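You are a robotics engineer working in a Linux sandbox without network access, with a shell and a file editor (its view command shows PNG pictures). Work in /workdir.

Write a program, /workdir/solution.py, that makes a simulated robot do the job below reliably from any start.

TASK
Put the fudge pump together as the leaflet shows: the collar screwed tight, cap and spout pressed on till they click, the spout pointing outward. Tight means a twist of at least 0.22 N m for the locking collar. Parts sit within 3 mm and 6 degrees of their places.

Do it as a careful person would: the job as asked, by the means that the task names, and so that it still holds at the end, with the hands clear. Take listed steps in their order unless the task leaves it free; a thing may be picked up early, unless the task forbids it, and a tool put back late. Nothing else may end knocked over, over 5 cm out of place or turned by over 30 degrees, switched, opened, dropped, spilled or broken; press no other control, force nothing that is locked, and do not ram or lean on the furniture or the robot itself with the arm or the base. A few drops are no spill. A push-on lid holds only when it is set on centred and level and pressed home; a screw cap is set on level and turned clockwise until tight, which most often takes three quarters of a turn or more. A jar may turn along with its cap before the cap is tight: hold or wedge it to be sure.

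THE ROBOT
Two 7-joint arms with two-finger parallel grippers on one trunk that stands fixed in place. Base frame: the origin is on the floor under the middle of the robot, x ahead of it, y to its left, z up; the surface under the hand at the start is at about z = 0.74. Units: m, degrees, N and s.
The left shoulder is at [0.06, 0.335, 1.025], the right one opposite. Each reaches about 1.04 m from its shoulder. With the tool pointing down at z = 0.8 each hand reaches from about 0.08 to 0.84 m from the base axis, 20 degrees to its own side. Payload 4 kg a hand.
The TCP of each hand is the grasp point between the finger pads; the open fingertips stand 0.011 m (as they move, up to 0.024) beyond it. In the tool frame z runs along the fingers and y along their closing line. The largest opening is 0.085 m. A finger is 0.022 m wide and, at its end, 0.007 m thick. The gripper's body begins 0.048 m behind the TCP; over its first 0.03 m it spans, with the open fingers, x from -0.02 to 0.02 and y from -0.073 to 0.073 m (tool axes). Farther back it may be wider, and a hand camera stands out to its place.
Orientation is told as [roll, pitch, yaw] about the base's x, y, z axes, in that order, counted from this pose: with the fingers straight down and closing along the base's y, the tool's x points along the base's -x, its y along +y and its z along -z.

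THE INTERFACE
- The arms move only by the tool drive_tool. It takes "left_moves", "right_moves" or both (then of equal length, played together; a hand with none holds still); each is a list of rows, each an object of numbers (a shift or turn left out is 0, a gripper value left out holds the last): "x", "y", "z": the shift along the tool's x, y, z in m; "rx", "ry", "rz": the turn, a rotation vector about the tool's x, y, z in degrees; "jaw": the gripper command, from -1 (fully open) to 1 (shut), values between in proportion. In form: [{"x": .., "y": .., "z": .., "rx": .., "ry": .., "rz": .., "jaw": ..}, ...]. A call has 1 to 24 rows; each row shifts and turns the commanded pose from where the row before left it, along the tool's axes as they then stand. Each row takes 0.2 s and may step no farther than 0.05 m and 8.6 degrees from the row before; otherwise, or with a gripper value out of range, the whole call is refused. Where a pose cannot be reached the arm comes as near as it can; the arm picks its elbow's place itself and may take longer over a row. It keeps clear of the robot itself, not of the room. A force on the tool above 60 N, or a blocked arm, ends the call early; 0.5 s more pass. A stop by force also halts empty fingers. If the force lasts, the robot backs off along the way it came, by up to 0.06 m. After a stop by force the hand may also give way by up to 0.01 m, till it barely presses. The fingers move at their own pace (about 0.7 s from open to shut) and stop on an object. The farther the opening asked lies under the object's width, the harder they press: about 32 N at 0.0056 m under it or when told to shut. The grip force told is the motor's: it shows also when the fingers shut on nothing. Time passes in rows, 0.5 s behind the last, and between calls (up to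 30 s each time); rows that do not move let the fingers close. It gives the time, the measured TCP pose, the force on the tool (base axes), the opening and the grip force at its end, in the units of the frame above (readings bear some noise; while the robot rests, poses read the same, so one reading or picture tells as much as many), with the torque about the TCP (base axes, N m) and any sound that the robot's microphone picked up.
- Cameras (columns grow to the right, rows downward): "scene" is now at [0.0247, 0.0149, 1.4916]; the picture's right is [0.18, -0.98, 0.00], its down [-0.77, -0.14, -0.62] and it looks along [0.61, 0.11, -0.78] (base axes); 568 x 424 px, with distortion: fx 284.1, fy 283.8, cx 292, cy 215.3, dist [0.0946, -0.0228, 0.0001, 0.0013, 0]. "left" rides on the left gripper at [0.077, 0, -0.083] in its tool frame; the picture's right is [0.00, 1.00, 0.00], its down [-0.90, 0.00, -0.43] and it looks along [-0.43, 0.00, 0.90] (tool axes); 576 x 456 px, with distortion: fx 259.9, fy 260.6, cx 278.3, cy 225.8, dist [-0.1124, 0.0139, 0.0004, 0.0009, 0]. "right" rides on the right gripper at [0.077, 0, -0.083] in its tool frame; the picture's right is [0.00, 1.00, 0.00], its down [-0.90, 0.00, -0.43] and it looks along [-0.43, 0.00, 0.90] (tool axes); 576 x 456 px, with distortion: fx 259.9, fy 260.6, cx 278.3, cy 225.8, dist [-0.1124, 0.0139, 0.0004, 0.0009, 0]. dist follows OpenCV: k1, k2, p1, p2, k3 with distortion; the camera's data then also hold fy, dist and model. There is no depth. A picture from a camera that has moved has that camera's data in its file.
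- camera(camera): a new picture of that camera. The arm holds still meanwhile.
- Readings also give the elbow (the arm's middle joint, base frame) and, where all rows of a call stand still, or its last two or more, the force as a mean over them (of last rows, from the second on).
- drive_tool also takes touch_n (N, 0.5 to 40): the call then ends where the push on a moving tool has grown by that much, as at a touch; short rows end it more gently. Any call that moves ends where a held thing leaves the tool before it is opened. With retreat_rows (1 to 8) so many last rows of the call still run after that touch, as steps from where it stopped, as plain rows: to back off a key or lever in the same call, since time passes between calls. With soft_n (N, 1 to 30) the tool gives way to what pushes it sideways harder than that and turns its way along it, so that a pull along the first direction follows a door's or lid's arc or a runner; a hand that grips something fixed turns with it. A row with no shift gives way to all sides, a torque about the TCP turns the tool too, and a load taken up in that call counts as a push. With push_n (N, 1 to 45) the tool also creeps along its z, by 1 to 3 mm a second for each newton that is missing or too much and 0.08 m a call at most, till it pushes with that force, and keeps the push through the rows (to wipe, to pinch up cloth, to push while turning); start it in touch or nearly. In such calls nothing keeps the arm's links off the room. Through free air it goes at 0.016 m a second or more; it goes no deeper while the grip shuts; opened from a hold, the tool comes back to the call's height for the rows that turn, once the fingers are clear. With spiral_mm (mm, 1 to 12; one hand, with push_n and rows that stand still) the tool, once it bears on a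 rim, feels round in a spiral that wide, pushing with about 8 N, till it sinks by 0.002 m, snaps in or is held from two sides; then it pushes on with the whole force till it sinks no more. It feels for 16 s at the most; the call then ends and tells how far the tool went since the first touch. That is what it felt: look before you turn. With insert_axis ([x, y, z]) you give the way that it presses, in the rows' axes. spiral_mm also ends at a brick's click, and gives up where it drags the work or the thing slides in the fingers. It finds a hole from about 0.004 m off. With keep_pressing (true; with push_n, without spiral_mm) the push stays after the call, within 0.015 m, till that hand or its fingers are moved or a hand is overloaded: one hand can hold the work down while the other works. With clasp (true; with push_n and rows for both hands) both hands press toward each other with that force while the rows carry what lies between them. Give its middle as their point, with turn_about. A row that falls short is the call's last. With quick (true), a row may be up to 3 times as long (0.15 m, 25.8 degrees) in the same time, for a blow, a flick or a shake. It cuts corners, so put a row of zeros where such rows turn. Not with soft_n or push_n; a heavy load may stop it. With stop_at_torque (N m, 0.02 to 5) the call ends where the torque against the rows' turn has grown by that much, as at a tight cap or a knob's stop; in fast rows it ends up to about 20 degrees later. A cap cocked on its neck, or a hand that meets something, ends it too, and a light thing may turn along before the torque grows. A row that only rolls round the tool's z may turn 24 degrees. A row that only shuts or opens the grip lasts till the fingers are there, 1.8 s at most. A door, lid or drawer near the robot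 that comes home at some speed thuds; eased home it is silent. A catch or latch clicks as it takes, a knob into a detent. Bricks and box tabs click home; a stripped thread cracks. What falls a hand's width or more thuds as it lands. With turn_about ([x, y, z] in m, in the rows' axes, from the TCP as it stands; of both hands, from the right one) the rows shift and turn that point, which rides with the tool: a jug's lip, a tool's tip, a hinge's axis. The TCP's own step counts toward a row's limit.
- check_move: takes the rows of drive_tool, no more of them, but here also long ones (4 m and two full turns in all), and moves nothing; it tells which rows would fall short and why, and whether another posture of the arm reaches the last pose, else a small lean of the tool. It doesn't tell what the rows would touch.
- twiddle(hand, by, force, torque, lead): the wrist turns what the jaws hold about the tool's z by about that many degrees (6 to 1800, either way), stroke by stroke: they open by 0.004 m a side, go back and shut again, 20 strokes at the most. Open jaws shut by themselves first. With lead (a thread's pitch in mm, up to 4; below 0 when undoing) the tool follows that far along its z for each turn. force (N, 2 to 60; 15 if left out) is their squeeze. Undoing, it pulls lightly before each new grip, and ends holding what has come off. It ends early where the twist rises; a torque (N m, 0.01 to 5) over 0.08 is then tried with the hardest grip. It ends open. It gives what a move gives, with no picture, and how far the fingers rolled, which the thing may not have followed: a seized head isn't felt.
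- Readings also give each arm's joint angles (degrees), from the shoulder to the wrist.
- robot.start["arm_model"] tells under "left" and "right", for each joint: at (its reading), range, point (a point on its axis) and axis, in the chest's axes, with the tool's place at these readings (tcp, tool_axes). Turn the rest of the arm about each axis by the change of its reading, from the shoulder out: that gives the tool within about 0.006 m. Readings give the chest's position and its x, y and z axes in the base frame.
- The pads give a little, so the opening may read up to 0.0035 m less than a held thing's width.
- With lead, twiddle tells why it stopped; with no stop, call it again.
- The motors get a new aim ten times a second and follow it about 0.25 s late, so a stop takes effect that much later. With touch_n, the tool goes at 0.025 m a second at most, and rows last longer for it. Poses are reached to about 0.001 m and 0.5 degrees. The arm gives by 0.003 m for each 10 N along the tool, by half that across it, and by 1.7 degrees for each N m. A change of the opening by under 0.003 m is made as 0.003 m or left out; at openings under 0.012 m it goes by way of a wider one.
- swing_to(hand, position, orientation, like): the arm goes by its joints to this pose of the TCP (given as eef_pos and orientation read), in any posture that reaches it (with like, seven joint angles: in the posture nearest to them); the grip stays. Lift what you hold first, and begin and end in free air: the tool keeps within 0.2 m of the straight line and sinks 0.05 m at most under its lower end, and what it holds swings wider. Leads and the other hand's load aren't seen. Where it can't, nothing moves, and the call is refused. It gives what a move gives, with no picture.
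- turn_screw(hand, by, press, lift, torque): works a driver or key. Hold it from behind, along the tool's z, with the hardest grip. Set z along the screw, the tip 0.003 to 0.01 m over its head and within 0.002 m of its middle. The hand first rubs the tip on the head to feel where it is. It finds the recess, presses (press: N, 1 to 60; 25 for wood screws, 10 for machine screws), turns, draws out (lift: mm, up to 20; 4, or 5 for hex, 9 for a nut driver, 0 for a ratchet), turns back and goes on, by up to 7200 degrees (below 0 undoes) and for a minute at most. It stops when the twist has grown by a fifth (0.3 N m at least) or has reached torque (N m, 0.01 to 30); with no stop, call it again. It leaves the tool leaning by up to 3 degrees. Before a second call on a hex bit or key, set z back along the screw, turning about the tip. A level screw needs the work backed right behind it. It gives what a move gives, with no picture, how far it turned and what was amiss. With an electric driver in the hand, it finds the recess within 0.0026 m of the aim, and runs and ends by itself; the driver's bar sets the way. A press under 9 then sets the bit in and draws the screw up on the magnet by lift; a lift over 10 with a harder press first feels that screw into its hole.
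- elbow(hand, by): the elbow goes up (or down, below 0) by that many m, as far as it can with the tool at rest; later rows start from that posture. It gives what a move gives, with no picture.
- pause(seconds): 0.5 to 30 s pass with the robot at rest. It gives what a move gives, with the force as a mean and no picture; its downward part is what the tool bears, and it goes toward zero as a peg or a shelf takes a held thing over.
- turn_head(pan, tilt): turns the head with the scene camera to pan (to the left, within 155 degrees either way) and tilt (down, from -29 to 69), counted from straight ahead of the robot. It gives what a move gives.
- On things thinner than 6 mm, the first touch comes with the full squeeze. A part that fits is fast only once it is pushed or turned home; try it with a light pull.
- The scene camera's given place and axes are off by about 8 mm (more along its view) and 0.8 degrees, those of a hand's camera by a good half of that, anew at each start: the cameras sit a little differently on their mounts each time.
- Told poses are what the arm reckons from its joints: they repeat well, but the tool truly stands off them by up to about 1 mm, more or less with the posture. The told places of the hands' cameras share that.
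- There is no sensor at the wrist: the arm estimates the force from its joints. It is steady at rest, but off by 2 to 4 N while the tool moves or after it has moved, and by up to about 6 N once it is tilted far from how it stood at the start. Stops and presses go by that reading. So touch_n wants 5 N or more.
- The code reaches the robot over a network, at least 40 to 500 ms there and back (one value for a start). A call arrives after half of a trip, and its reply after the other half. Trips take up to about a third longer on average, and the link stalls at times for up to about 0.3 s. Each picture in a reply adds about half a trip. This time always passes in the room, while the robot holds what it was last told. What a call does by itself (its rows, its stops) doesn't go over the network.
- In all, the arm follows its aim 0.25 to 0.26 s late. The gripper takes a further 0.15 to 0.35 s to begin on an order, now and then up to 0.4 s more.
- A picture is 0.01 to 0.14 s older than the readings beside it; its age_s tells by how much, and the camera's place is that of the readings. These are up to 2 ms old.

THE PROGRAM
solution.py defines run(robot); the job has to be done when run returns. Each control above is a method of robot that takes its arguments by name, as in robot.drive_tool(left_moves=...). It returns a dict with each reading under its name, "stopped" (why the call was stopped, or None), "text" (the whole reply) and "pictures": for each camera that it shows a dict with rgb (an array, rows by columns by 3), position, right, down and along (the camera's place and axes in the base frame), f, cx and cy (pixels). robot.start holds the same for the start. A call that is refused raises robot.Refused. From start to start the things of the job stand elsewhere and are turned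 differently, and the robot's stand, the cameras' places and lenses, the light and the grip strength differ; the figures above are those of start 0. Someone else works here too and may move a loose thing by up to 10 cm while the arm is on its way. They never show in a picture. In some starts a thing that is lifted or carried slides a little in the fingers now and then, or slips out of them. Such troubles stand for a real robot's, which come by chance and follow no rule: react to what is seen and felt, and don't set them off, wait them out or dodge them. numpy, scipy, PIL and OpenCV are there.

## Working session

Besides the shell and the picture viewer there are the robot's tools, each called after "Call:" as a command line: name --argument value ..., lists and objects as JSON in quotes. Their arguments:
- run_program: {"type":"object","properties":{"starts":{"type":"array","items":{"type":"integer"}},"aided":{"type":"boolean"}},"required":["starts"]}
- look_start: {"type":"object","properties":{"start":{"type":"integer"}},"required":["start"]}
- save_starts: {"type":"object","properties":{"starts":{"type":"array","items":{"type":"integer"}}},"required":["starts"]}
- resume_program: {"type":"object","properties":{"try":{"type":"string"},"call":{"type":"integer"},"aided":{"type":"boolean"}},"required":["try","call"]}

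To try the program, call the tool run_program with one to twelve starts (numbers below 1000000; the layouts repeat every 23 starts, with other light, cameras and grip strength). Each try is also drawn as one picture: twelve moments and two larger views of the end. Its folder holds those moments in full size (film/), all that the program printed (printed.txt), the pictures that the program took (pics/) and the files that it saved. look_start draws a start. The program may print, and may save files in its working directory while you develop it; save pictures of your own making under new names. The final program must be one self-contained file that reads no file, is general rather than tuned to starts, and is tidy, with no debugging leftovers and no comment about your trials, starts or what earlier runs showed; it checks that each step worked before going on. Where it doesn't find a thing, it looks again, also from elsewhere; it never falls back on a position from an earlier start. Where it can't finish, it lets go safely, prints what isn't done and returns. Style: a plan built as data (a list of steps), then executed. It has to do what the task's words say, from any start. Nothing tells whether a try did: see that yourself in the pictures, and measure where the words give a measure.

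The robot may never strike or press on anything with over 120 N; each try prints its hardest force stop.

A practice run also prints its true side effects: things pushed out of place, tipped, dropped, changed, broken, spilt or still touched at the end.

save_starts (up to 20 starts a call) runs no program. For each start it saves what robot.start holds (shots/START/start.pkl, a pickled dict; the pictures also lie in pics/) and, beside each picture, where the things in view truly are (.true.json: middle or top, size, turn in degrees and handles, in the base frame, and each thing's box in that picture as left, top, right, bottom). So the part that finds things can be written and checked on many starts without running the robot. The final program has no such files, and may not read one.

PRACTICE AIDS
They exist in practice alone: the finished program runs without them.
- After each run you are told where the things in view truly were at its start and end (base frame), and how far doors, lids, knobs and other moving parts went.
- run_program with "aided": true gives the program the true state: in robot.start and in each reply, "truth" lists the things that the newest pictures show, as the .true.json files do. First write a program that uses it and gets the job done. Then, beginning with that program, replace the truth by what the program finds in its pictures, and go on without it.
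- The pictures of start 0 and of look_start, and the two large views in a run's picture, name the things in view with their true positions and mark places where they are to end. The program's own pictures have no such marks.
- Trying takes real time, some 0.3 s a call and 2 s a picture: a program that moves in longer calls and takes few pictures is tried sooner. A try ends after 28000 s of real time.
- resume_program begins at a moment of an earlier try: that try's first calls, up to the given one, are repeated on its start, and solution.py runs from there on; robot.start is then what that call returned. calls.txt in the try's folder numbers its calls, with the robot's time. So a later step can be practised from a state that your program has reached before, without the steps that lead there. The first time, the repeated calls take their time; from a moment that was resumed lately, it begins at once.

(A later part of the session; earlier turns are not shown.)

Call:
run_program --starts '[0]'

```text
start 0: the program ran to its end; ended at 106 s after 58 calls; force stops 0; side effects: none; picture: runs/005_start0/film.png
truly, at the start (base frame, m): large valve ball middle [0.769, -0.34, 0.749], turned -157.0 degrees; pump spring middle [0.778, 0.07, 0.765], turned -88.0 degrees; pump plunger middle [0.555, 0.042, 0.799], turned 102.0 degrees; pump cover middle [0.551, 0.448, 0.76], turned 18.0 degrees; portion ring middle [0.509, -0.173, 0.747], turned 51.0 degrees; portion ring middle [0.579, -0.16, 0.755], turned 176.0 degrees; small valve ball middle [0.756, -0.17, 0.747], turned -149.0 degrees; locking collar middle [0.771, -0.016, 0.757], turned -35.0 degrees; plunger cap middle [0.63, -0.081, 0.764], turned -57.0 degrees; pump spout middle [0.761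, -0.219, 0.751], turned 149.0 degrees; pump body middle [0.65, 0.088, 0.798], turned -90.0 degrees; small drying board middle [0.65, -0.145, 0.772], turned -90.0 degrees; large drying board middle [0.599, 0.349, 0.751], turned -107.0 degrees; fudge pump leaflet middle [0.928, 0.105, 0.873], turned -89.0 degrees
truly, at the end (base frame, m): large valve ball middle [0.769, -0.34, 0.749], turned -157.0 degrees; pump spring middle [0.778, 0.07, 0.765], turned -88.0 degrees; pump plunger middle [0.555, 0.042, 0.799], turned 102.0 degrees; pump cover middle [0.551, 0.448, 0.76], turned 18.0 degrees; portion ring middle [0.509, -0.173, 0.747], turned 51.0 degrees; portion ring middle [0.579, -0.16, 0.755], turned 176.0 degrees; locking collar middle [0.771, -0.016, 0.757], turned -35.0 degrees; plunger cap middle [0.63, -0.081, 0.764], turned -57.0 degrees; pump spout middle [0.761, -0.219, 0.751], turned 149.0 degrees; pump body middle [0.651, 0.068, 0.798], turned -90.0 degrees; small drying board middle [0.65, -0.145, 0.772], turned -90.0 degrees; large drying board middle [0.599, 0.349, 0.751], turned -107.0 degrees
ged by as much as was asked; the commanded pose now lies on the row's line, as far along as the tool got"}
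pause t 69.1 [0.42, 0.1492, 0.7641] [0.1, -0.1, 0.0] F [0.0, 1.1, 0.2] M [-0.21, 0.13, -0.2] w 0.0 23.5 
up t 70.1 [0.4205, 0.1497, 0.7743] [0.1, -0.2, 0.0] F [-0.8, 0.3, -1.7] M [-0.25, -0.1, -0.29] w 0.0 23.3 
move left [0.42 0.15 0.95] err [ 0.1  0.7 -0.5] 0.1 t 72.2 J [20.1, 19.0, -8.0, 102.7, 2.9, 58.5, 150.8]
swing left [0.65 0.19 0.92] err [-0.1  0.4  0.3] want [13. 46.  0. 60. -0. 74. 77.] got [13.5, 46.3, 0.9, 59.6, -0.9, 74.2, 77.4] dt 4.8 None
move left [0.65 0.19 0.78] err [ 0.5  0.1 -0.6] 0.22 t 78.7 J [13.4, 55.3, 0.2, 68.7, 0.0, 56.0, 76.7]
pushbody t 84.2 [0.6514, 0.1246, 0.7798] [-0.1, 0.3, 90.2] F [-1.2, 8.8, 1.7] M [-0.79, 0.17, -0.15] w 0.0 22.0 
time: 84.2
left_eef_pos: [0.6514, 0.1246, 0.7798]
left_orientation: [-0.1, 0.3, 90.2]
left_contact_force: [-1.2, 8.8, 1.7]
left_moment: [-0.79, 0.17, -0.15]
left_gripper_width: 0.0
left_finger_force: 22.0
left_joint angles: [18.9, 57.6, 0.0, 63.2, -0.3, 59.0, 71.0]
left_elbow: [0.398, 0.2201, 1.25]
right_eef_pos: [0.3499, -0.4997, 1.0507]
right_orientation: [0.1, -0.1, 19.9]
right_contact_force: [-1.9, 0.3, 0.2]
right_moment: [0.04, -0.23, 0.07]
right_gripper_width: 0.0852
right_finger_force: 0.1
right_joint angles: [-32.1, 4.6, -1.5, 101.0, 0.0, 74.5, -129.5]
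right_elbow: [0.0852, -0.3521, 1.4439]
left joints allow a turn about the tool's z of: [130.0, -280.0]
chest position: [-0.0, 0.0004, 1.0249]
chest axes: [[1.0, 0.0, 0.0001], [0.0, 1.0, -0.0002], [-0.0001, 0.0002, 1.0]]
head pan, tilt: [10.4, 51.5]
move left [0.65 0.19 0.92] err [ 0.1 -1.  -1.3] 0.22 t 87.5 J [12.9, 46.4, -1.1, 59.6, 1.0, 73.9, 76.0]
swing left [0.45 0.1  0.95] err [ 0.1 -0.6 -0.5] want [  30.   25.    0.   93.   -0.   62. -120.] got [31.6, 24.5, 1.6, 93.6, -0.6, 61.6, -119.9] dt 10.8 None
solution.py:169: UserWarning: Gimbal lock detected. Setting third angle to zero since it is not possible to uniquely determine all angles.
  b.swing(h,[0.45,0.1,0.95],rpy2R([0,-90,0]))
NOIK left [0.45, 0.1, 0.95] [  0. -90.   0.]
solution.py:170: UserWarning: Gimbal lock detected. Setting third angle to zero since it is not possible to uniquely determine all angles.
  b.swing(h,[0.45,0.0,0.95],rpy2R([90,0,0])@Rot.from_euler('z',90,degrees=True).as_matrix() if 0 else rpy2R([0,-90,-90]))
swing left [0.45 0.   0.95] err [0.3 0.4 0.5] want [  2.  56.  -1. 116. -93.  89.  -8.] got [1.7, 55.8, -1.5, 116.4, -92.4, 88.6, -7.7] dt 7.3 None
```

```bash
cd /workdir; cat $(ls -d runs/* | tail -1)/printed.txt | cut -c1-230 | grep -v '^right_\|^chest\|^head'
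```

```text
swing right [ 0.35 -0.5   1.05] err [-0.1  0.1  0.5] want [ -31.    5.    0.  101.   -0.   74. -129.] got [-32.1, 4.6, -1.5, 101.0, 0.0, 74.5, -129.5] dt 14.3 None
swing left [0.42 0.15 0.9 ] err [-0.4 -0.3  0. ] want [ 26.  23.  -0. 108.   0.  50. 153.] got [24.2, 22.8, -3.1, 107.6, 1.8, 49.6, 151.8] dt 2.5 None
 t 16.8 [0.4196, 0.1497, 0.9] [0.1, -0.1, 0.0] F [0.2, 1.3, -0.5] M [-0.17, 0.18, -0.16] w 0.0852 0.0 
   cam->tcp [0.4194 0.1505 0.8996] 0.026
pause t 18.5 [0.4199, 0.1497, 0.9] [0.1, -0.1, 0.0] F [0.2, 1.3, -0.7] M [-0.18, 0.19, -0.16] w 0.0852 0.1 
pause t 19.8 [0.4199, 0.1497, 0.9001] [0.1, -0.1, 0.0] F [0.2, 1.3, -0.7] M [-0.18, 0.18, -0.16] w 0.0852 0.1 
   cam->tcp [0.4195 0.1505 0.8994] 0.019
+80 t 21.3 [0.4196, 0.2306, 0.8999] [-0.1, -0.1, 0.0] F [0.7, -0.1, -1.2] M [0.09, 0.18, -0.09] w 0.0852 0.1 
   cam->tcp [0.4193 0.2311 0.899 ] 0.029
pause t 22.9 [0.4199, 0.2299, 0.9001] [0.1, -0.1, 0.0] F [0.4, 0.3, -1.2] M [-0.01, 0.11, -0.1] w 0.0852 0.0 
pause t 24.2 [0.4199, 0.2299, 0.9] [0.1, -0.1, 0.0] F [0.4, 0.3, -1.2] M [0.0, 0.12, -0.1] w 0.0852 0.1 
   cam->tcp [0.4193 0.2311 0.8991] 0.032
zero t 25.6 [0.4199, 0.2299, 0.9] [0.1, -0.1, 0.0] F [0.4, 0.3, -1.2] M [-0.01, 0.12, -0.1] w 0.0852 0.1 
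zero t 26.5 [0.4199, 0.2299, 0.9] [0.1, -0.1, 0.0] F [0.4, 0.3, -1.3] M [-0.01, 0.12, -0.1] w 0.0852 0.0 
zero t 27.5 [0.4199, 0.2299, 0.9] [0.1, -0.1, 0.0] F [0.4, 0.3, -1.2] M [-0.01, 0.12, -0.09] w 0.0852 0.0 
+.4 t 28.4 [0.4199, 0.2299, 0.9] [0.1, -0.1, 0.0] F [0.4, 0.3, -1.2] M [-0.01, 0.12, -0.09] w 0.0852 0.0 
+.4 t 29.4 [0.4195, 0.2311, 0.9001] [0.1, -0.1, 0.0] F [1.3, -0.6, -1.5] M [0.07, 0.2, -0.07] w 0.0852 0.0 
+.4 t 30.4 [0.4196, 0.231, 0.9002] [0.1, -0.1, 0.0] F [1.3, -0.7, -1.6] M [0.08, 0.2, -0.06] w 0.0852 0.1 
   cam->tcp [0.419  0.232  0.8994] 0.047
-80 t 31.9 [0.4196, 0.1502, 0.9] [0.3, -0.1, 0.0] F [-0.2, 1.2, -0.9] M [-0.28, -0.01, -0.13] w 0.0852 0.1 
   cam->tcp [0.419  0.1517 0.8993] 0.03
jaw 0.085 t 33.2 [0.4196, 0.151, 0.9002] [0.1, -0.1, 0.0] F [-1.0, 2.0, -0.3] M [-0.31, -0.15, -0.14] w 0.0852 0.0 
move left [0.42  0.15  0.775] err [ 0.5  0.2 -0.3] 0.1 t 34.8 J [24.9, 37.1, -2.3, 114.5, 3.2, 28.4, 150.5]
touch t 38.5 [0.4202, 0.1499, 0.751] [0.0, -0.1, 0.0] F [-0.1, 0.2, 1.4] M [-0.08, 0.18, -0.05] w 0.0852 0.2 {'stopped': "stopped in row 15 (left hand): the force on the tool changed by as much as was asked; the commanded pose now
pause t 39.8 [0.4202, 0.1499, 0.751] [0.1, -0.1, 0.0] F [-0.2, 0.1, 1.1] M [-0.05, 0.18, -0.06] w 0.0852 0.4 
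up t 40.7 [0.4198, 0.15, 0.7611] [0.1, -0.1, 0.0] F [-0.3, 0.8, -3.4] M [-0.12, 0.01, -0.29] w 0.0852 0.0 
jaw 0.06 t 42.5 [0.42, 0.1498, 0.761] [0.1, -0.1, 0.0] F [-0.1, 0.8, -3.5] M [-0.13, 0.03, -0.29] w 0.0605 0.1 
move left [0.42  0.15  0.775] err [ 0.6 -0.2  0.1] 0.3 t 43.4 J [23.8, 37.2, -3.4, 114.1, 3.9, 29.0, 150.1]
touch t 46.2 [0.4202, 0.1499, 0.7589] [0.0, 0.4, 0.0] F [0.1, 1.2, 0.1] M [-0.26, 0.03, -0.16] w 0.0605 0.1 {'stopped': "stopped in row 10 (left hand): the force on the tool changed by as much as was asked; the commanded pose now 
pause t 47.5 [0.4203, 0.1497, 0.7589] [0.0, 0.4, 0.0] F [0.2, 1.0, -0.2] M [-0.26, 0.02, -0.15] w 0.0605 0.1 
up t 48.4 [0.4204, 0.1499, 0.7689] [0.0, 0.4, 0.0] F [0.7, -0.2, -2.5] M [0.02, 0.2, -0.18] w 0.0605 0.2 
jaw 0.04 t 50.2 [0.4205, 0.1498, 0.7689] [0.0, 0.4, 0.0] F [0.6, -0.2, -2.5] M [0.01, 0.19, -0.18] w 0.0404 0.1 
move left [0.42  0.15  0.775] err [-0.7 -0.3 -0.2] 0.14 t 51.1 J [24.0, 37.1, -3.5, 114.8, 4.7, 28.2, 149.0]
touch t 53.5 [0.4199, 0.1501, 0.7625] [0.1, -0.1, 0.0] F [-0.8, 0.1, 0.5] M [-0.1, 0.06, -0.03] w 0.0404 0.1 {'stopped': "stopped in row 8 (left hand): the force on the tool changed by as much as was asked; the commanded pose now 
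pause t 54.8 [0.42, 0.1501, 0.7625] [0.1, -0.1, 0.0] F [-0.9, -0.1, 0.3] M [-0.1, 0.05, -0.03] w 0.0404 0.1 
up t 55.7 [0.4198, 0.1502, 0.7728] [0.1, -0.2, 0.0] F [-0.2, 0.6, -1.6] M [-0.11, 0.01, -0.33] w 0.0404 0.0 
jaw 0.02 t 57.5 [0.4197, 0.1502, 0.7724] [-0.2, -0.2, 0.0] F [-0.1, 0.5, -1.1] M [-0.12, -0.03, -0.28] w 0.0204 0.1 
move left [0.42  0.15  0.775] err [-0.4  0.5  0.3] 0.28 t 58.4 J [23.3, 37.0, -4.2, 114.9, 5.0, 28.0, 148.9]
touch t 60.6 [0.4201, 0.1498, 0.7642] [-0.2, -0.1, 0.0] F [0.3, 0.6, 0.1] M [-0.17, 0.12, -0.02] w 0.0204 0.1 {'stopped': "stopped in row 7 (left hand): the force on the tool changed by as much as was asked; the commanded pose now
pause t 61.9 [0.4201, 0.1499, 0.7642] [-0.2, -0.2, 0.0] F [0.2, 0.6, -0.2] M [-0.16, 0.13, -0.02] w 0.0204 0.1 
up t 62.9 [0.4198, 0.1503, 0.7736] [-0.2, -0.2, 0.0] F [0.2, 0.9, -1.6] M [-0.13, 0.14, -0.27] w 0.0204 0.0 
jaw 0.0 t 64.6 [0.4198, 0.1505, 0.774] [0.1, -0.1, 0.0] F [-0.2, 1.0, -1.3] M [-0.18, 0.07, -0.21] w 0.0 23.0 
move left [0.42  0.15  0.775] err [-0.1 -0.8  0.4] 0.14 t 65.5 J [23.6, 37.1, -4.2, 114.5, 5.6, 28.4, 148.2]
touch t 67.9 [0.4202, 0.1491, 0.7641] [0.1, -0.1, 0.0] F [0.3, 0.9, 0.5] M [-0.2, 0.14, -0.2] w 0.0 23.5 {'stopped': "stopped in row 8 (left hand): the force on the tool changed by as much as was asked; the commanded pose now lies
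pause t 69.1 [0.42, 0.1492, 0.7641] [0.1, -0.1, 0.0] F [0.0, 1.1, 0.2] M [-0.21, 0.13, -0.2] w 0.0 23.5 
up t 70.1 [0.4205, 0.1497, 0.7743] [0.1, -0.2, 0.0] F [-0.8, 0.3, -1.7] M [-0.25, -0.1, -0.29] w 0.0 23.3 
move left [0.42 0.15 0.95] err [ 0.1  0.7 -0.5] 0.1 t 72.2 J [20.1, 19.0, -8.0, 102.7, 2.9, 58.5, 150.8]
swing left [0.65 0.19 0.92] err [-0.1  0.4  0.3] want [13. 46.  0. 60. -0. 74. 77.] got [13.5, 46.3, 0.9, 59.6, -0.9, 74.2, 77.4] dt 4.8 None
move left [0.65 0.19 0.78] err [ 0.5  0.1 -0.6] 0.22 t 78.7 J [13.4, 55.3, 0.2, 68.7, 0.0, 56.0, 76.7]
pushbody t 84.2 [0.6514, 0.1246, 0.7798] [-0.1, 0.3, 90.2] F [-1.2, 8.8, 1.7] M [-0.79, 0.17, -0.15] w 0.0 22.0 
time: 84.2
left_eef_pos: [0.6514, 0.1246, 0.7798]
left_orientation: [-0.1, 0.3, 90.2]
left_contact_force: [-1.2, 8.8, 1.7]
left_moment: [-0.79, 0.17, -0.15]
left_gripper_width: 0.0
left_finger_force: 22.0
left_joint angles: [18.9, 57.6, 0.0, 63.2, -0.3, 59.0, 71.0]
left_elbow: [0.398, 0.2201, 1.25]
left joints allow a turn about the tool's z of: [130.0, -280.0]
move left [0.65 0.19 0.92] err [ 0.1 -1.  -1.3] 0.22 t 87.5 J [12.9, 46.4, -1.1, 59.6, 1.0, 73.9, 76.0]
swing left [0.45 0.1  0.95] err [ 0.1 -0.6 -0.5] want [  30.   25.    0.   93.   -0.   62. -120.] got [31.6, 24.5, 1.6, 93.6, -0.6, 61.6, -119.9] dt 10.8 None
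solution.py:169: UserWarning: Gimbal lock detected. Setting third angle to zero since it is not possible to uniquely determine all angles.
  b.swing(h,[0.45,0.1,0.95],rpy2R([0,-90,0]))
NOIK left [0.45, 0.1, 0.95] [  0. -90.   0.]
solution.py:170: UserWarning: Gimbal lock detected. Setting third angle to zero since it is not possible to uniquely determine all angles.
  b.swing(h,[0.45,0.0,0.95],rpy2R([90,0,0])@Rot.from_euler('z',90,degrees=True).as_matrix() if 0 else rpy2R([0,-90,-90]))
swing left [0.45 0.   0.95] err [0.3 0.4 0.5] want [  2.  56.  -1. 116. -93.  89.  -8.] got [1.7, 55.8, -1.5, 116.4, -92.4, 88.6, -7.7] dt 7.3 None
```

```bash
cd /workdir; ls; ls dev runs; cat dev/lib0.py; cat dev/kin.py
```

```text
dev
dump.py
pics
runs
shots
solution.py
start0
dev:
crop.py
e1.py
e2.py
e3.py
grip.pkl
gripcal.py
kin.py
lib0.py
m1.py
m2.py
m3.py
meas.py
mont.py

runs:
003_start0
004_start0
005_start0
import numpy as np, cv2, pickle, time
from scipy.spatial.transform import Rotation as Rot
R0=np.diag([-1.,1.,-1.])
CAM_P=np.array([0.077,0,-0.083])
CAM_R=np.array([[0,1,0],[-0.9032,0,-0.4293],[-0.4293,0,0.9032]]).T  # columns right, down, along in tool
def rpy2R(o): return Rot.from_euler('xyz',o,degrees=True).as_matrix()@R0
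def R2rpy(R): return Rot.from_matrix(R@R0.T).as_euler('xyz',degrees=True)
def unit(v): v=np.asarray(v,float); return v/np.linalg.norm(v)
class Bot:
    def __init__(s,robot):
        s.r=robot; s.last=robot.start; s.n=0; s.log=[]
    def pose(s,h): return np.array(s.last[h+'_eef_pos']),rpy2R(s.last[h+'_orientation'])
    def rows(s,p0,Ra,p1,Rb,step=0.04,ang=8.0,n=None):
        rv=Rot.from_matrix(Ra.T@Rb).as_rotvec()
        if n is None: n=max(1,int(np.ceil(np.linalg.norm(p1-p0)/step)),int(np.ceil(np.degrees(np.linalg.norm(rv))/ang)))
        out=[];R=Ra
        for i in range(n):
            d=R.T@(p1-p0)/n; r=np.degrees(rv)/n
            out.append(dict(x=float(d[0]),y=float(d[1]),z=float(d[2]),rx=float(r[0]),ry=float(r[1]),rz=float(r[2])))
            R=R@Rot.from_rotvec(rv/n).as_matrix()
        return out
    def drive(s,h,rows,**kw):
        s.last=s.r.drive_tool(**{h+'_moves':rows},**kw); return s.last
    def move(s,h,p,R,jaw=None,step=0.04,ang=8.0,**kw):
        p=np.asarray(p,float)
        p0,Ra=s.pose(h); rows=s.rows(p0,Ra,p,R,step,ang)
        if jaw is not None: rows[0]['jaw']=jaw
        for i in range(0,len(rows),24):
            r=s.drive(h,rows[i:i+24],**kw)
            if r['stopped']: print('STOP',r['stopped']); break
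        p1,R1=s.pose(h)
        print('move',h,np.round(p,4),'err',np.round((p1-p)*1000,1),round(np.degrees(Rot.from_matrix(R1.T@R).magnitude()),2),'t',s.last['time'],'J',s.last[h+'_joint angles'])
        return s.last
    def pic(s,c,name=None):
        r=s.r.camera(camera=c); p=r['pictures'][c]
        s.log.append((name,c,p,r.get('truth'),{k:v for k,v in s.last.items() if k not in('pictures','truth','arm_model')}))
        return p
    def save(s):
        pickle.dump(s.log,open('log.pkl','wb'))
    def view(s,h,target,az,el,dist,jaw=None):
        # camera looks at target, from azimuth az (direction of looking), elevation el (down)
        a,e=np.radians(az),np.radians(el)
        along=np.array([np.cos(a)*np.cos(e),np.sin(a)*np.cos(e),-np.sin(e)])
        right=np.array([-np.sin(a),np.cos(a),0]); down=np.cross(along,right)
        Rc=np.c_[right,down,along]; R=Rc@CAM_R.T
        pc=np.asarray(target)-along*dist
        return pc-R@CAM_P,R
def ray(p,uv):
    K=np.array([[p['f'],0,p['cx']],[0,p['fy'],p['cy']],[0,0,1.]])
    n=cv2.undistortPointsIter(np.asarray(uv,float).reshape(-1,1,2),K,np.asarray(p['dist'],float),None,None,(3,30,1e-9)).reshape(-1,2)
    d=n[:,:1]*p['right']+n[:,1:]*p['down']+p['along']
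    return d/np.linalg.norm(d,axis=1,keepdims=True)
def onz(p,uv,z):
    d=ray(p,uv); return p['position']+d*((z-p['position'][2])/d[:,2])[:,None]
def proj(p,X):
    X=np.asarray(X,float).reshape(-1,3)-p['position']
    z=X@p['along']; x=X@p['right']/z; y=X@p['down']/z
    k1,k2,p1,p2,k3=p['dist']; r2=x*x+y*y; k=1+k1*r2+k2*r2*r2+k3*r2**3
    return np.c_[p['f']*(x*k+2*p1*x*y+p2*(r2+2*x*x))+p['cx'],p['fy']*(y*k+p1*(r2+2*y*y)+2*p2*x*y)+p['cy']]
def turn(axis, angle):
    """Rotation matrices about unit axes by angles in degrees."""
    vector = np.asarray(axis, float) * np.asarray(angle, float)[..., None]
    return Rot.from_rotvec(vector.reshape(-1, 3), degrees=True).as_matrix().reshape(vector.shape + (3,))


def frame(rotation=np.eye(3), place=(0, 0, 0)):
    """4 x 4 poses from rotations and places."""
    rotation, place = np.asarray(rotation, float), np.asarray(place, float)
    pose = np.zeros(np.broadcast_shapes(rotation.shape[:-2], place.shape[:-1]) + (4, 4))
    pose[..., :3, :3], pose[..., :3, 3], pose[..., 3, 3] = rotation, place, 1
    return pose


class Kinematics:
    def __init__(self, start, side):
        model = start["arm_model"][side]
        chest = np.array(start["chest position"])
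        self.at = np.array(model["at"])
        self.low, self.high = np.array(model["range"]).T + np.array([[1], [-1]]) * [10, 6, 10, 7, 10, 3, 14]
        self.points = np.array(model["point"]) + chest
        self.axes = np.array(model["axis"]) / np.linalg.norm(model["axis"], axis=1, keepdims=True)
        self.tool = frame(np.array(model["tool_axes"]).T, model["tcp"] + chest)

    def forward(self, joints):
        joints = np.atleast_2d(joints)
        rotation, shift = np.tile(np.eye(3), (len(joints), 1, 1)), np.zeros((len(joints), 3))
        points, axes = [], []
        for point, axis, angle in zip(self.points, self.axes, (joints - self.at).T):
            points.append(rotation @ point + shift)
            axes.append(rotation @ axis)
            rotation = rotation @ turn(axis, angle)
            shift = points[-1] - rotation @ point
        return frame(rotation, shift) @ self.tool, np.stack(points, 1), np.stack(axes, 1)

    def inverse(self, poses, seeds, rounds=40):
        joints = np.clip(np.array(np.broadcast_to(seeds, (len(poses), 7)), float), self.low, self.high)
        for k in range(rounds + 1):
            now, points, axes = self.forward(joints)
            spin = Rot.from_matrix(poses[:, :3, :3] @ now[:, :3, :3].transpose(0, 2, 1)).as_rotvec()
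            error = np.c_[poses[:, :3, 3] - now[:, :3, 3], 0.25 * spin]
            if k == rounds:
                return joints, np.linalg.norm(error, axis=1) < 0.001
            jac = np.concatenate([np.cross(axes, now[:, None, :3, 3] - points), 0.25 * axes], 2)
            pull = np.zeros_like(joints)
            pull[:, 2] = -np.radians(joints[:, 2]) * (0.3 if k < rounds - 10 else 0)
            push = (jac @ error[..., None])[..., 0] + 1e-3 * pull
            free = ~((joints <= self.low) & (push < 0) | (joints >= self.high) & (push > 0))
            jac = jac * free[..., None]
            step = np.linalg.solve(jac @ jac.transpose(0, 2, 1) + 1e-3 * np.eye(7), (push * free)[..., None])[..., 0]
            step *= 0.5 / np.maximum(np.abs(step).max(1, keepdims=True), 0.5)
            joints = np.clip(joints + np.degrees(step), self.low, self.high)

    def postures(self, poses):
        """Elbow-up joint angles for poses, two ways each."""
        to = poses[:, :2, 3] - self.points[1, :2]
        bearing = np.degrees(np.arctan2(to[:, 1], to[:, 0])) * self.axes[0, 2]
        out = []
        for roll in (90, -90):
            seeds = np.tile([0., 45, 0, 65, 0, 65, roll], (len(poses), 1)); seeds[:, 0] = bearing
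            out.append(self.inverse(poses, seeds))
        return np.stack([o[0] for o in out], 1), np.stack([o[1] for o in out], 1)


def down(yaw=0,pitch=0,roll=0): return rpy2R([roll,pitch,yaw])
class Bot2(Bot):
    def __init__(s,robot):
        super().__init__(robot); s.k={h:Kinematics(robot.start,h) for h in('left','right')} if 'arm_model' in robot.start else KIN
    def swing(s,h,p,R,pick=None):
        J,ok=s.k[h].postures(frame(R,p)[None]); J=J[0][ok[0]]
        if not len(J): print('NOIK',h,p,R2rpy(R)); return
        q=np.array(s.last[h+'_joint angles']); j=J[np.argmin(np.abs(J[:,2])*3+np.abs(J-q).sum(1)*.2)]
        t=s.last['time']
        s.last=s.r.swing_to(hand=h,position=[float(x) for x in p],orientation=[float(x) for x in R2rpy(R)],like=[float(x) for x in j])
        print('swing',h,np.round(p,4),'err',np.round((s.pose(h)[0]-p)*1000,1),'want',np.round(j),'got',s.last[h+'_joint angles'],'dt',round(s.last['time']-t,1),s.last['stopped'])
    def st(s,h,tag=''):
        r=s.last; ex={k:v for k,v in r.items() if not k.startswith(('left','right','chest','head','truth','pictures','text','time','arm_')) and v}
        print(tag,'t',r['time'],r[h+'_eef_pos'],r[h+'_orientation'],'F',r[h+'_contact_force'],'M',r[h+'_moment'],'w',r[h+'_gripper_width'],r[h+'_finger_force'],ex or '')
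    def jaw(s,h,w):
        return s.drive(h,[dict(jaw=float(np.clip(1-2*w/0.085,-1,1)))])
```

```bash
cd /workdir; cat dev/meas.py; cat dev/gripcal.py; cat dump.py; cat dev/mont.py dev/crop.py
```

```text
exec(open('/workdir/dev/crop.py').read())
from scipy.optimize import least_squares
from scipy.ndimage import map_coordinates, gaussian_filter
np.set_printoptions(precision=2,suppress=True,linewidth=200)
seg,MM=pickle.load(open('dev/grip.pkl','rb'))
def fixcam(entry,m,mode='tool'):
    n,c,p,t,r=entry
    if mode=='tool': R=rpy2R(r[c+'_orientation']); o=np.array(r[c+'_eef_pos'])
    else:
        R=np.c_[p['right'],p['down'],p['along']]@CAM_R.T; o=p['position']-R@CAM_P
    Rc=R@Rot.from_rotvec(m[3:]).as_matrix()@CAM_R
    q=dict(p,position=o+R@(CAM_P+m[:3]),right=Rc[:,0],down=Rc[:,1],along=Rc[:,2])
    g=np.log(p['rgb'].astype(float)+12); q['g']=[gaussian_filter(g[...,k],.6) for k in range(3)]
    return q
def perp(a):
    a=unit(a); u=unit(np.cross(a,[0,0,1] if abs(a[2])<.9 else [1,0,0])); return u,np.cross(a,u)
def hidden(X,C,sol):
    h=np.zeros(len(X),bool)
    for a,b,r in sol:
        a=np.array(a,float);b=np.array(b,float);L=np.linalg.norm(b-a);ax=(b-a)/L
        o=X-a;d=C-X;oz=o@ax;dz=d@ax+1e-12;op=o-oz[:,None]*ax;dp=d-dz[:,None]*ax
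        A=(dp*dp).sum(1)+1e-12;B=(op*dp).sum(1);Cc=(op*op).sum(1)-(r-.0004)**2;D=B*B-A*Cc;s=np.sqrt(np.maximum(D,0))
        t0,t1=(.0004-oz)/dz,(L-.0004-oz)/dz
        h|=(D>0)&(np.maximum(np.maximum((-B-s)/A,np.minimum(t0,t1)),0)<np.minimum((-B+s)/A,np.maximum(t0,t1)))
    return h
def edges(m,C):
    X=[];D=[];I=[];k=0
    for c,n,r in m.get('rims',[]):
        u,v=perp(n);t=np.linspace(0,2*np.pi,48,endpoint=False)[:,None]
        X.append(np.array(c)+r*(np.cos(t)*u+np.sin(t)*v));D.append(-np.sin(t)*u+np.cos(t)*v);I+=[k]*48;k+=1
    for a,b,r in m.get('sides',[]):
        a=np.array(a,float);b=np.array(b,float);ax=unit(b-a);e=C-a;e-=ax*(e@ax);d=np.linalg.norm(e);e/=d;s=np.cross(ax,e);t=np.linspace(.1,.9,10)[:,None]
        for sg in(1,-1): X.append(a+(b-a)*t+r*(e*r/d+sg*s*np.sqrt(max(0,1-(r/d)**2))));D.append(np.tile(ax,(10,1)));I+=[k]*10
        k+=1
    X=np.concatenate(X);return X,np.concatenate(D),np.array(I),~hidden(X,C,m.get('solids',[]))
def uvn(c,X,D):
    u=proj(c,X); t=proj(c,X+D*1e-4)-u; t/=np.linalg.norm(t,axis=1,keepdims=True)+1e-12; return u,np.c_[t[:,1],-t[:,0]]
def samp(g,u): return map_coordinates(g,[u[...,1],u[...,0]],order=1,mode='nearest')
def fit(f,x,views,rngs=(5,4,3,2,2,1.5),prior=.05,names=None):
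    x=np.array(x,float);x00=x.copy()
    for rng in rngs:
        obs=[]
        for v in views:
            X,D,I,vis=edges(f(x),v['position']);u,n=uvn(v,X,D);t=np.arange(-rng-1,rng+1.01,.25)
            pr=np.sqrt(sum((samp(g,u[:,None]+n[:,None]*(t+.6)[None,:,None])-samp(g,u[:,None]+n[:,None]*(t-.6)[None,:,None]))**2 for g in v['g'])/3)
            pk=(pr[:,1:-1]>pr[:,2:])&(pr[:,1:-1]>=pr[:,:-2]); sc=np.where(pk,np.sqrt(pr[:,1:-1])*np.exp(-.5*(t[1:-1]/rng)**2),0);k=sc.argmax(1)
            ok=vis&(sc.max(1)>.18);obs.append((ok,u+n*t[1:-1][k][:,None],n,I))
        def res(y,full=False):
            m=f(y);out=[]
            for v,(ok,u,n,I) in zip(views,obs):
                r=((proj(v,edges(m,v['position'])[0])-u)*n).sum(1)[ok];out.append(r if full else r/np.sqrt(1+(r/.7)**2)**.75)
            return out if full else np.r_[np.concatenate(out),(y-x00)*prior]
        x=least_squares(res,x,max_nfev=6,diff_step=None).x
    r=res(x,True);al=np.concatenate(r);I=np.concatenate([o[3][o[0]] for o in obs])
    print('res',[round(float(np.median(np.abs(q))),2) for q in r],'by edge',[(int((I==k).sum()),round(float(np.median(np.abs(al[I==k]))),2)) for k in np.unique(I)])
    print({n:round(float(a),2) for n,a in zip(names.split(),x)} if names else x)
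    return x
def show(m,views,X0,half,size=500):
    ims=[]
    for v in views:
        im=crop(v,X0,half,size);uv=proj(v,X0)[0]; r=half/((np.asarray(X0)-v['position'])@v['along'])*v['f']
        X,D,I,vis=edges(m,v["position"])
        for q in ((uv+r-proj(v,X[vis]))*size/(2*r)): cv2.circle(im,(int(q[0]*8),int(q[1]*8)),10,(0,0,255),-1,cv2.LINE_AA,3)
        ims.append(im)
    return ims
L=pickle.load(open('runs/004_start0/log.pkl','rb'))
def V(ids,mode='tool'): return [fixcam(L[i],MM[0 if L[i][1]=='left' else 1],mode) for i in ids]
Z=np.array([0,0,1.])
def lathe(o,ax,cyl,rims=(),m=None):
    m=m or dict(rims=[],sides=[],solids=[]);o=np.array(o)/1000
    for z0,z1,r in cyl:
        a,b=o+ax*z0/1000,o+ax*z1/1000;m['solids'].append((a,b,r/1000));m['sides'].append((a,b,r/1000));m['rims']+=[(a,ax,r/1000),(b,ax,r/1000)]
    for z,r in rims: m['rims'].append((o+ax*z/1000,ax,r/1000))
    return m
exec(open('/workdir/dev/crop.py').read())
from scipy.optimize import least_squares
from scipy.ndimage import map_coordinates, gaussian_filter
np.set_printoptions(precision=2,suppress=True,linewidth=200)
pics=[pickle.load(open(f'shots/{s}/start.pkl','rb'))['pictures'][h] for s in range(23) for h in ('left','right')]
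def cam(p,m):
    Rc=Rot.from_rotvec(m[3:]).as_matrix()@CAM_R
    return dict(p,position=CAM_P+m[:3],right=Rc[:,0],down=Rc[:,1],along=Rc[:,2])
ref=pics[1]
P=np.array([[.011,-.0426,.011],[-.011,-.0426,-.0265],[.011,-.0426,-.0265]]);U=np.array([[183,276.5],[161.5,381],[146,340]])
m0=least_squares(lambda t:(proj(cam(ref,np.r_[t,0,0,0]),P)-U).ravel(),np.zeros(3)).x; print(m0*1000)
c=cam(ref,np.r_[m0,0,0,0])
def bp(uv,ax,val):
    d=ray(c,[uv])[0]; return c['position']+d*(val-c['position'][ax])/d[ax]
# segments: dark side is to the right when walking a->b in image (checked by sign below)
S=[((183.6,280),(187.6,301),1,-.0426),((185.5,319),(163,377),1,-.0426),((178,276.5),(182,276.7),0,.011),
   ((99,421),(106.5,452),0,.0195),((4,402),(26,373),0,.0135),((222,418.5),(250,419),2,-.06),((257,420.5),(279,426),2,-.06),
   ((117,337),(132,314),0,.007),((71,361),(88,357.6),0,.008),((77.5,454),(91,420),0,-.0135)]
seg=np.array([[bp(a,ax,v),bp(b,ax,v)] for a,b,ax,v in S])
MIR=np.array([1,-1,1])
G=[gaussian_filter(p['rgb'].astype(float).mean(2),0.7) for p in pics]
def pts(seg,n=10):
    s2=np.concatenate([seg,(seg*MIR)[:,::-1]]); t=np.linspace(0,1,n)[None,:,None]
    X=s2[:,:1]*(1-t)+s2[:,1:]*t; D=np.repeat((s2[:,1]-s2[:,0])[:,None],n,1); D/=np.linalg.norm(D,axis=2,keepdims=True)
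    return X.reshape(-1,3),D.reshape(-1,3),np.repeat(np.arange(len(s2)),n)
def uvn(c,X,D):
    u=proj(c,X); t=proj(c,X+D*1e-4)-u; t/=np.linalg.norm(t,axis=1,keepdims=True); return u,np.c_[t[:,1],-t[:,0]]
def samp(g,u): return map_coordinates(g,[u[...,1],u[...,0]],order=1,mode='nearest')
X,D,I=pts(seg); u,n=uvn(c,X,D); sg=np.sign((samp(G[1],u+2*n)-samp(G[1],u-2*n)).reshape(-1,10).mean(1))[:len(seg)]
for k in range(len(seg)):
    if sg[k]<0: seg[k]=seg[k,::-1].copy()
X,D,I=pts(seg)
M=np.zeros((len(pics),6))
for i,p in enumerate(pics):
    gb=gaussian_filter(np.log(G[i]+10),2.0); best=(-9,)
    def sc(m,g,w):
        u,n=uvn(cam(p,m),X,D); return np.mean(np.tanh(samp(g,u+w*n)-samp(g,u-w*n)))
    for a in np.arange(-.009,.0091,.001):
      for b_ in np.arange(-.009,.0091,.001):
        for d in np.arange(-.012,.0121,.003):
            m=np.r_[CAM_R@[a,b_,d],0,0,0]; s=sc(m,gb,4)
            if s>best[0]: best=(s,m)
    M[i]=best[1]
for it,rng in enumerate((8,6,4,3,2.5,2.5)):
    X,D,I=pts(seg); obs=[]
    for i,p in enumerate(pics):
        u,n=uvn(cam(p,M[i]),X,D); t=np.arange(-rng,rng+.01,.25)
        pr=samp(G[i],u[:,None]+n[:,None]*(t+.75)[None,:,None])-samp(G[i],u[:,None]+n[:,None]*(t-.75)[None,:,None])
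        k=pr.argmax(1); ok=(k>0)&(k<len(t)-1)&(pr.max(1)>12)&(u[:,0]>3)&(u[:,0]<572)&(u[:,1]<452)
        w=np.maximum(pr-.6*pr.max(1,keepdims=True),0)*(np.abs(t[None]-t[k][:,None])<1.6); o=(w*t).sum(1)/(w.sum(1)+1e-9)
        obs.append((ray(dict(p,position=0,right=np.eye(3)[0],down=np.eye(3)[1],along=np.eye(3)[2]),u+n*o[:,None])[ok],I[ok]))
    seg0=seg.copy()
    def res(x,full=False):
        sgm=x[:seg.size].reshape(seg.shape); Ms=x[seg.size:].reshape(-1,6); s2=np.concatenate([sgm,(sgm*MIR)[:,::-1]]); out=[]
        for (d,ii),m in zip(obs,Ms):
            Rc=Rot.from_rotvec(m[3:]).as_matrix()@CAM_R; o=CAM_P+m[:3]
            N=np.cross(s2[:,0]-o,s2[:,1]-o); N/=np.linalg.norm(N,axis=1,keepdims=True)
            r=((d@Rc.T)*N[ii]).sum(1)*260
            out.append(r if full else r/np.sqrt(1+np.abs(r)/.3))
        if full: return out
        dd=seg0[:,1]-seg0[:,0]; dd/=np.linalg.norm(dd,axis=1,keepdims=True)
        out.append((((sgm-seg0)*dd[:,None]).sum(2)*1e3).ravel()); out.append(((sgm-seg0)*30).ravel())
        out.append((Ms/np.r_[[.003]*3,[.006]*3]*.5).ravel())
        out.append(np.r_[sgm[0,:,1]+.0426,sgm[1,:,1]+.0426,sgm[1,:,0]+.011,sgm[0,:,2]-.011]*3e4)
        return np.concatenate(out)
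    r=least_squares(res,np.r_[seg.ravel(),M.ravel()],x_scale=1e-3,max_nfev=8)
    seg=r.x[:seg.size].reshape(seg.shape); M=r.x[seg.size:].reshape(-1,6); rr=res(r.x,True)
    al=np.concatenate(rr); ii=np.concatenate([o[1] for o in obs])
    print(it,np.median(np.abs(al)),[round(float(np.median(np.abs(al[ii%len(seg)==k]))),2) for k in range(len(seg))])
print(seg.reshape(-1,6)*1000); MM=M*np.r_[[1000]*3,[57.3]*3]; print(MM.mean(0),MM.std(0)); print(MM[:6]); print([round(float(np.median(np.abs(x))),2) for x in rr])
pickle.dump((seg,M),open('dev/grip.pkl','wb'))
import json,glob,pickle
for s in range(23):
    th={}
    for c in ['scene','left','right']:
        for t in json.load(open(f'shots/{s}/pics/000_{c}.true.json'))['things']:
            th[(t['name'],tuple(t['centre']))]=t
    d=pickle.load(open(f'shots/{s}/start.pkl','rb'))
    print('==',s,d['left_eef_pos'],d['right_eef_pos'],d.get('head pan, tilt'))
    for k,t in sorted(th.items()):
        print('  %-20s'%t['name'],t['centre'],t['size'],'yaw',t['yaw'],'tilt',t['tilt'],t['foot_top_z'],{a:b for a,b in t.items() if a not in('name','centre','size','yaw','tilt','foot_top_z','box')} or '')
import sys,cv2,numpy as np,glob
def mont(ims,cols):
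    h=max(i.shape[0] for i in ims); w=max(i.shape[1] for i in ims)
    rows=(len(ims)+cols-1)//cols
    o=np.zeros((rows*h,cols*w,3),np.uint8)
    for k,i in enumerate(ims): o[k//cols*h:k//cols*h+i.shape[0],k%cols*w:k%cols*w+i.shape[1]]=i
    return o
if __name__=='__main__':
    out,cols,sc=sys.argv[1],int(sys.argv[2]),float(sys.argv[3])
    ims=[]
    for f in sys.argv[4:]:
        im=cv2.imread(f)
        if 'left' in f or 'right' in f: im=im[::-1,::-1]
        im=cv2.resize(im,None,fx=sc,fy=sc,interpolation=cv2.INTER_CUBIC if sc>1 else cv2.INTER_AREA)
        cv2.putText(im,f.split('/')[-1][:-4],(5,20),0,0.6,(0,0,255),2)
        ims.append(im)
    cv2.imwrite(out,mont(ims,cols))
exec(open('/workdir/dev/lib0.py').read())
import sys; sys.path.insert(0,'/workdir/dev')
from mont import mont
def crop(p,X,half,size=480):
    uv=proj(p,X)[0]; z=(np.asarray(X)-p['position'])@p['along']; r=half/z*p['f']
    M=np.array([[-2*r/size,0,uv[0]+r],[0,-2*r/size,uv[1]+r]])
    return cv2.warpAffine(np.ascontiguousarray(p['rgb'][...,::-1]),M,(size,size),flags=cv2.INTER_CUBIC|cv2.WARP_INVERSE_MAP)
```

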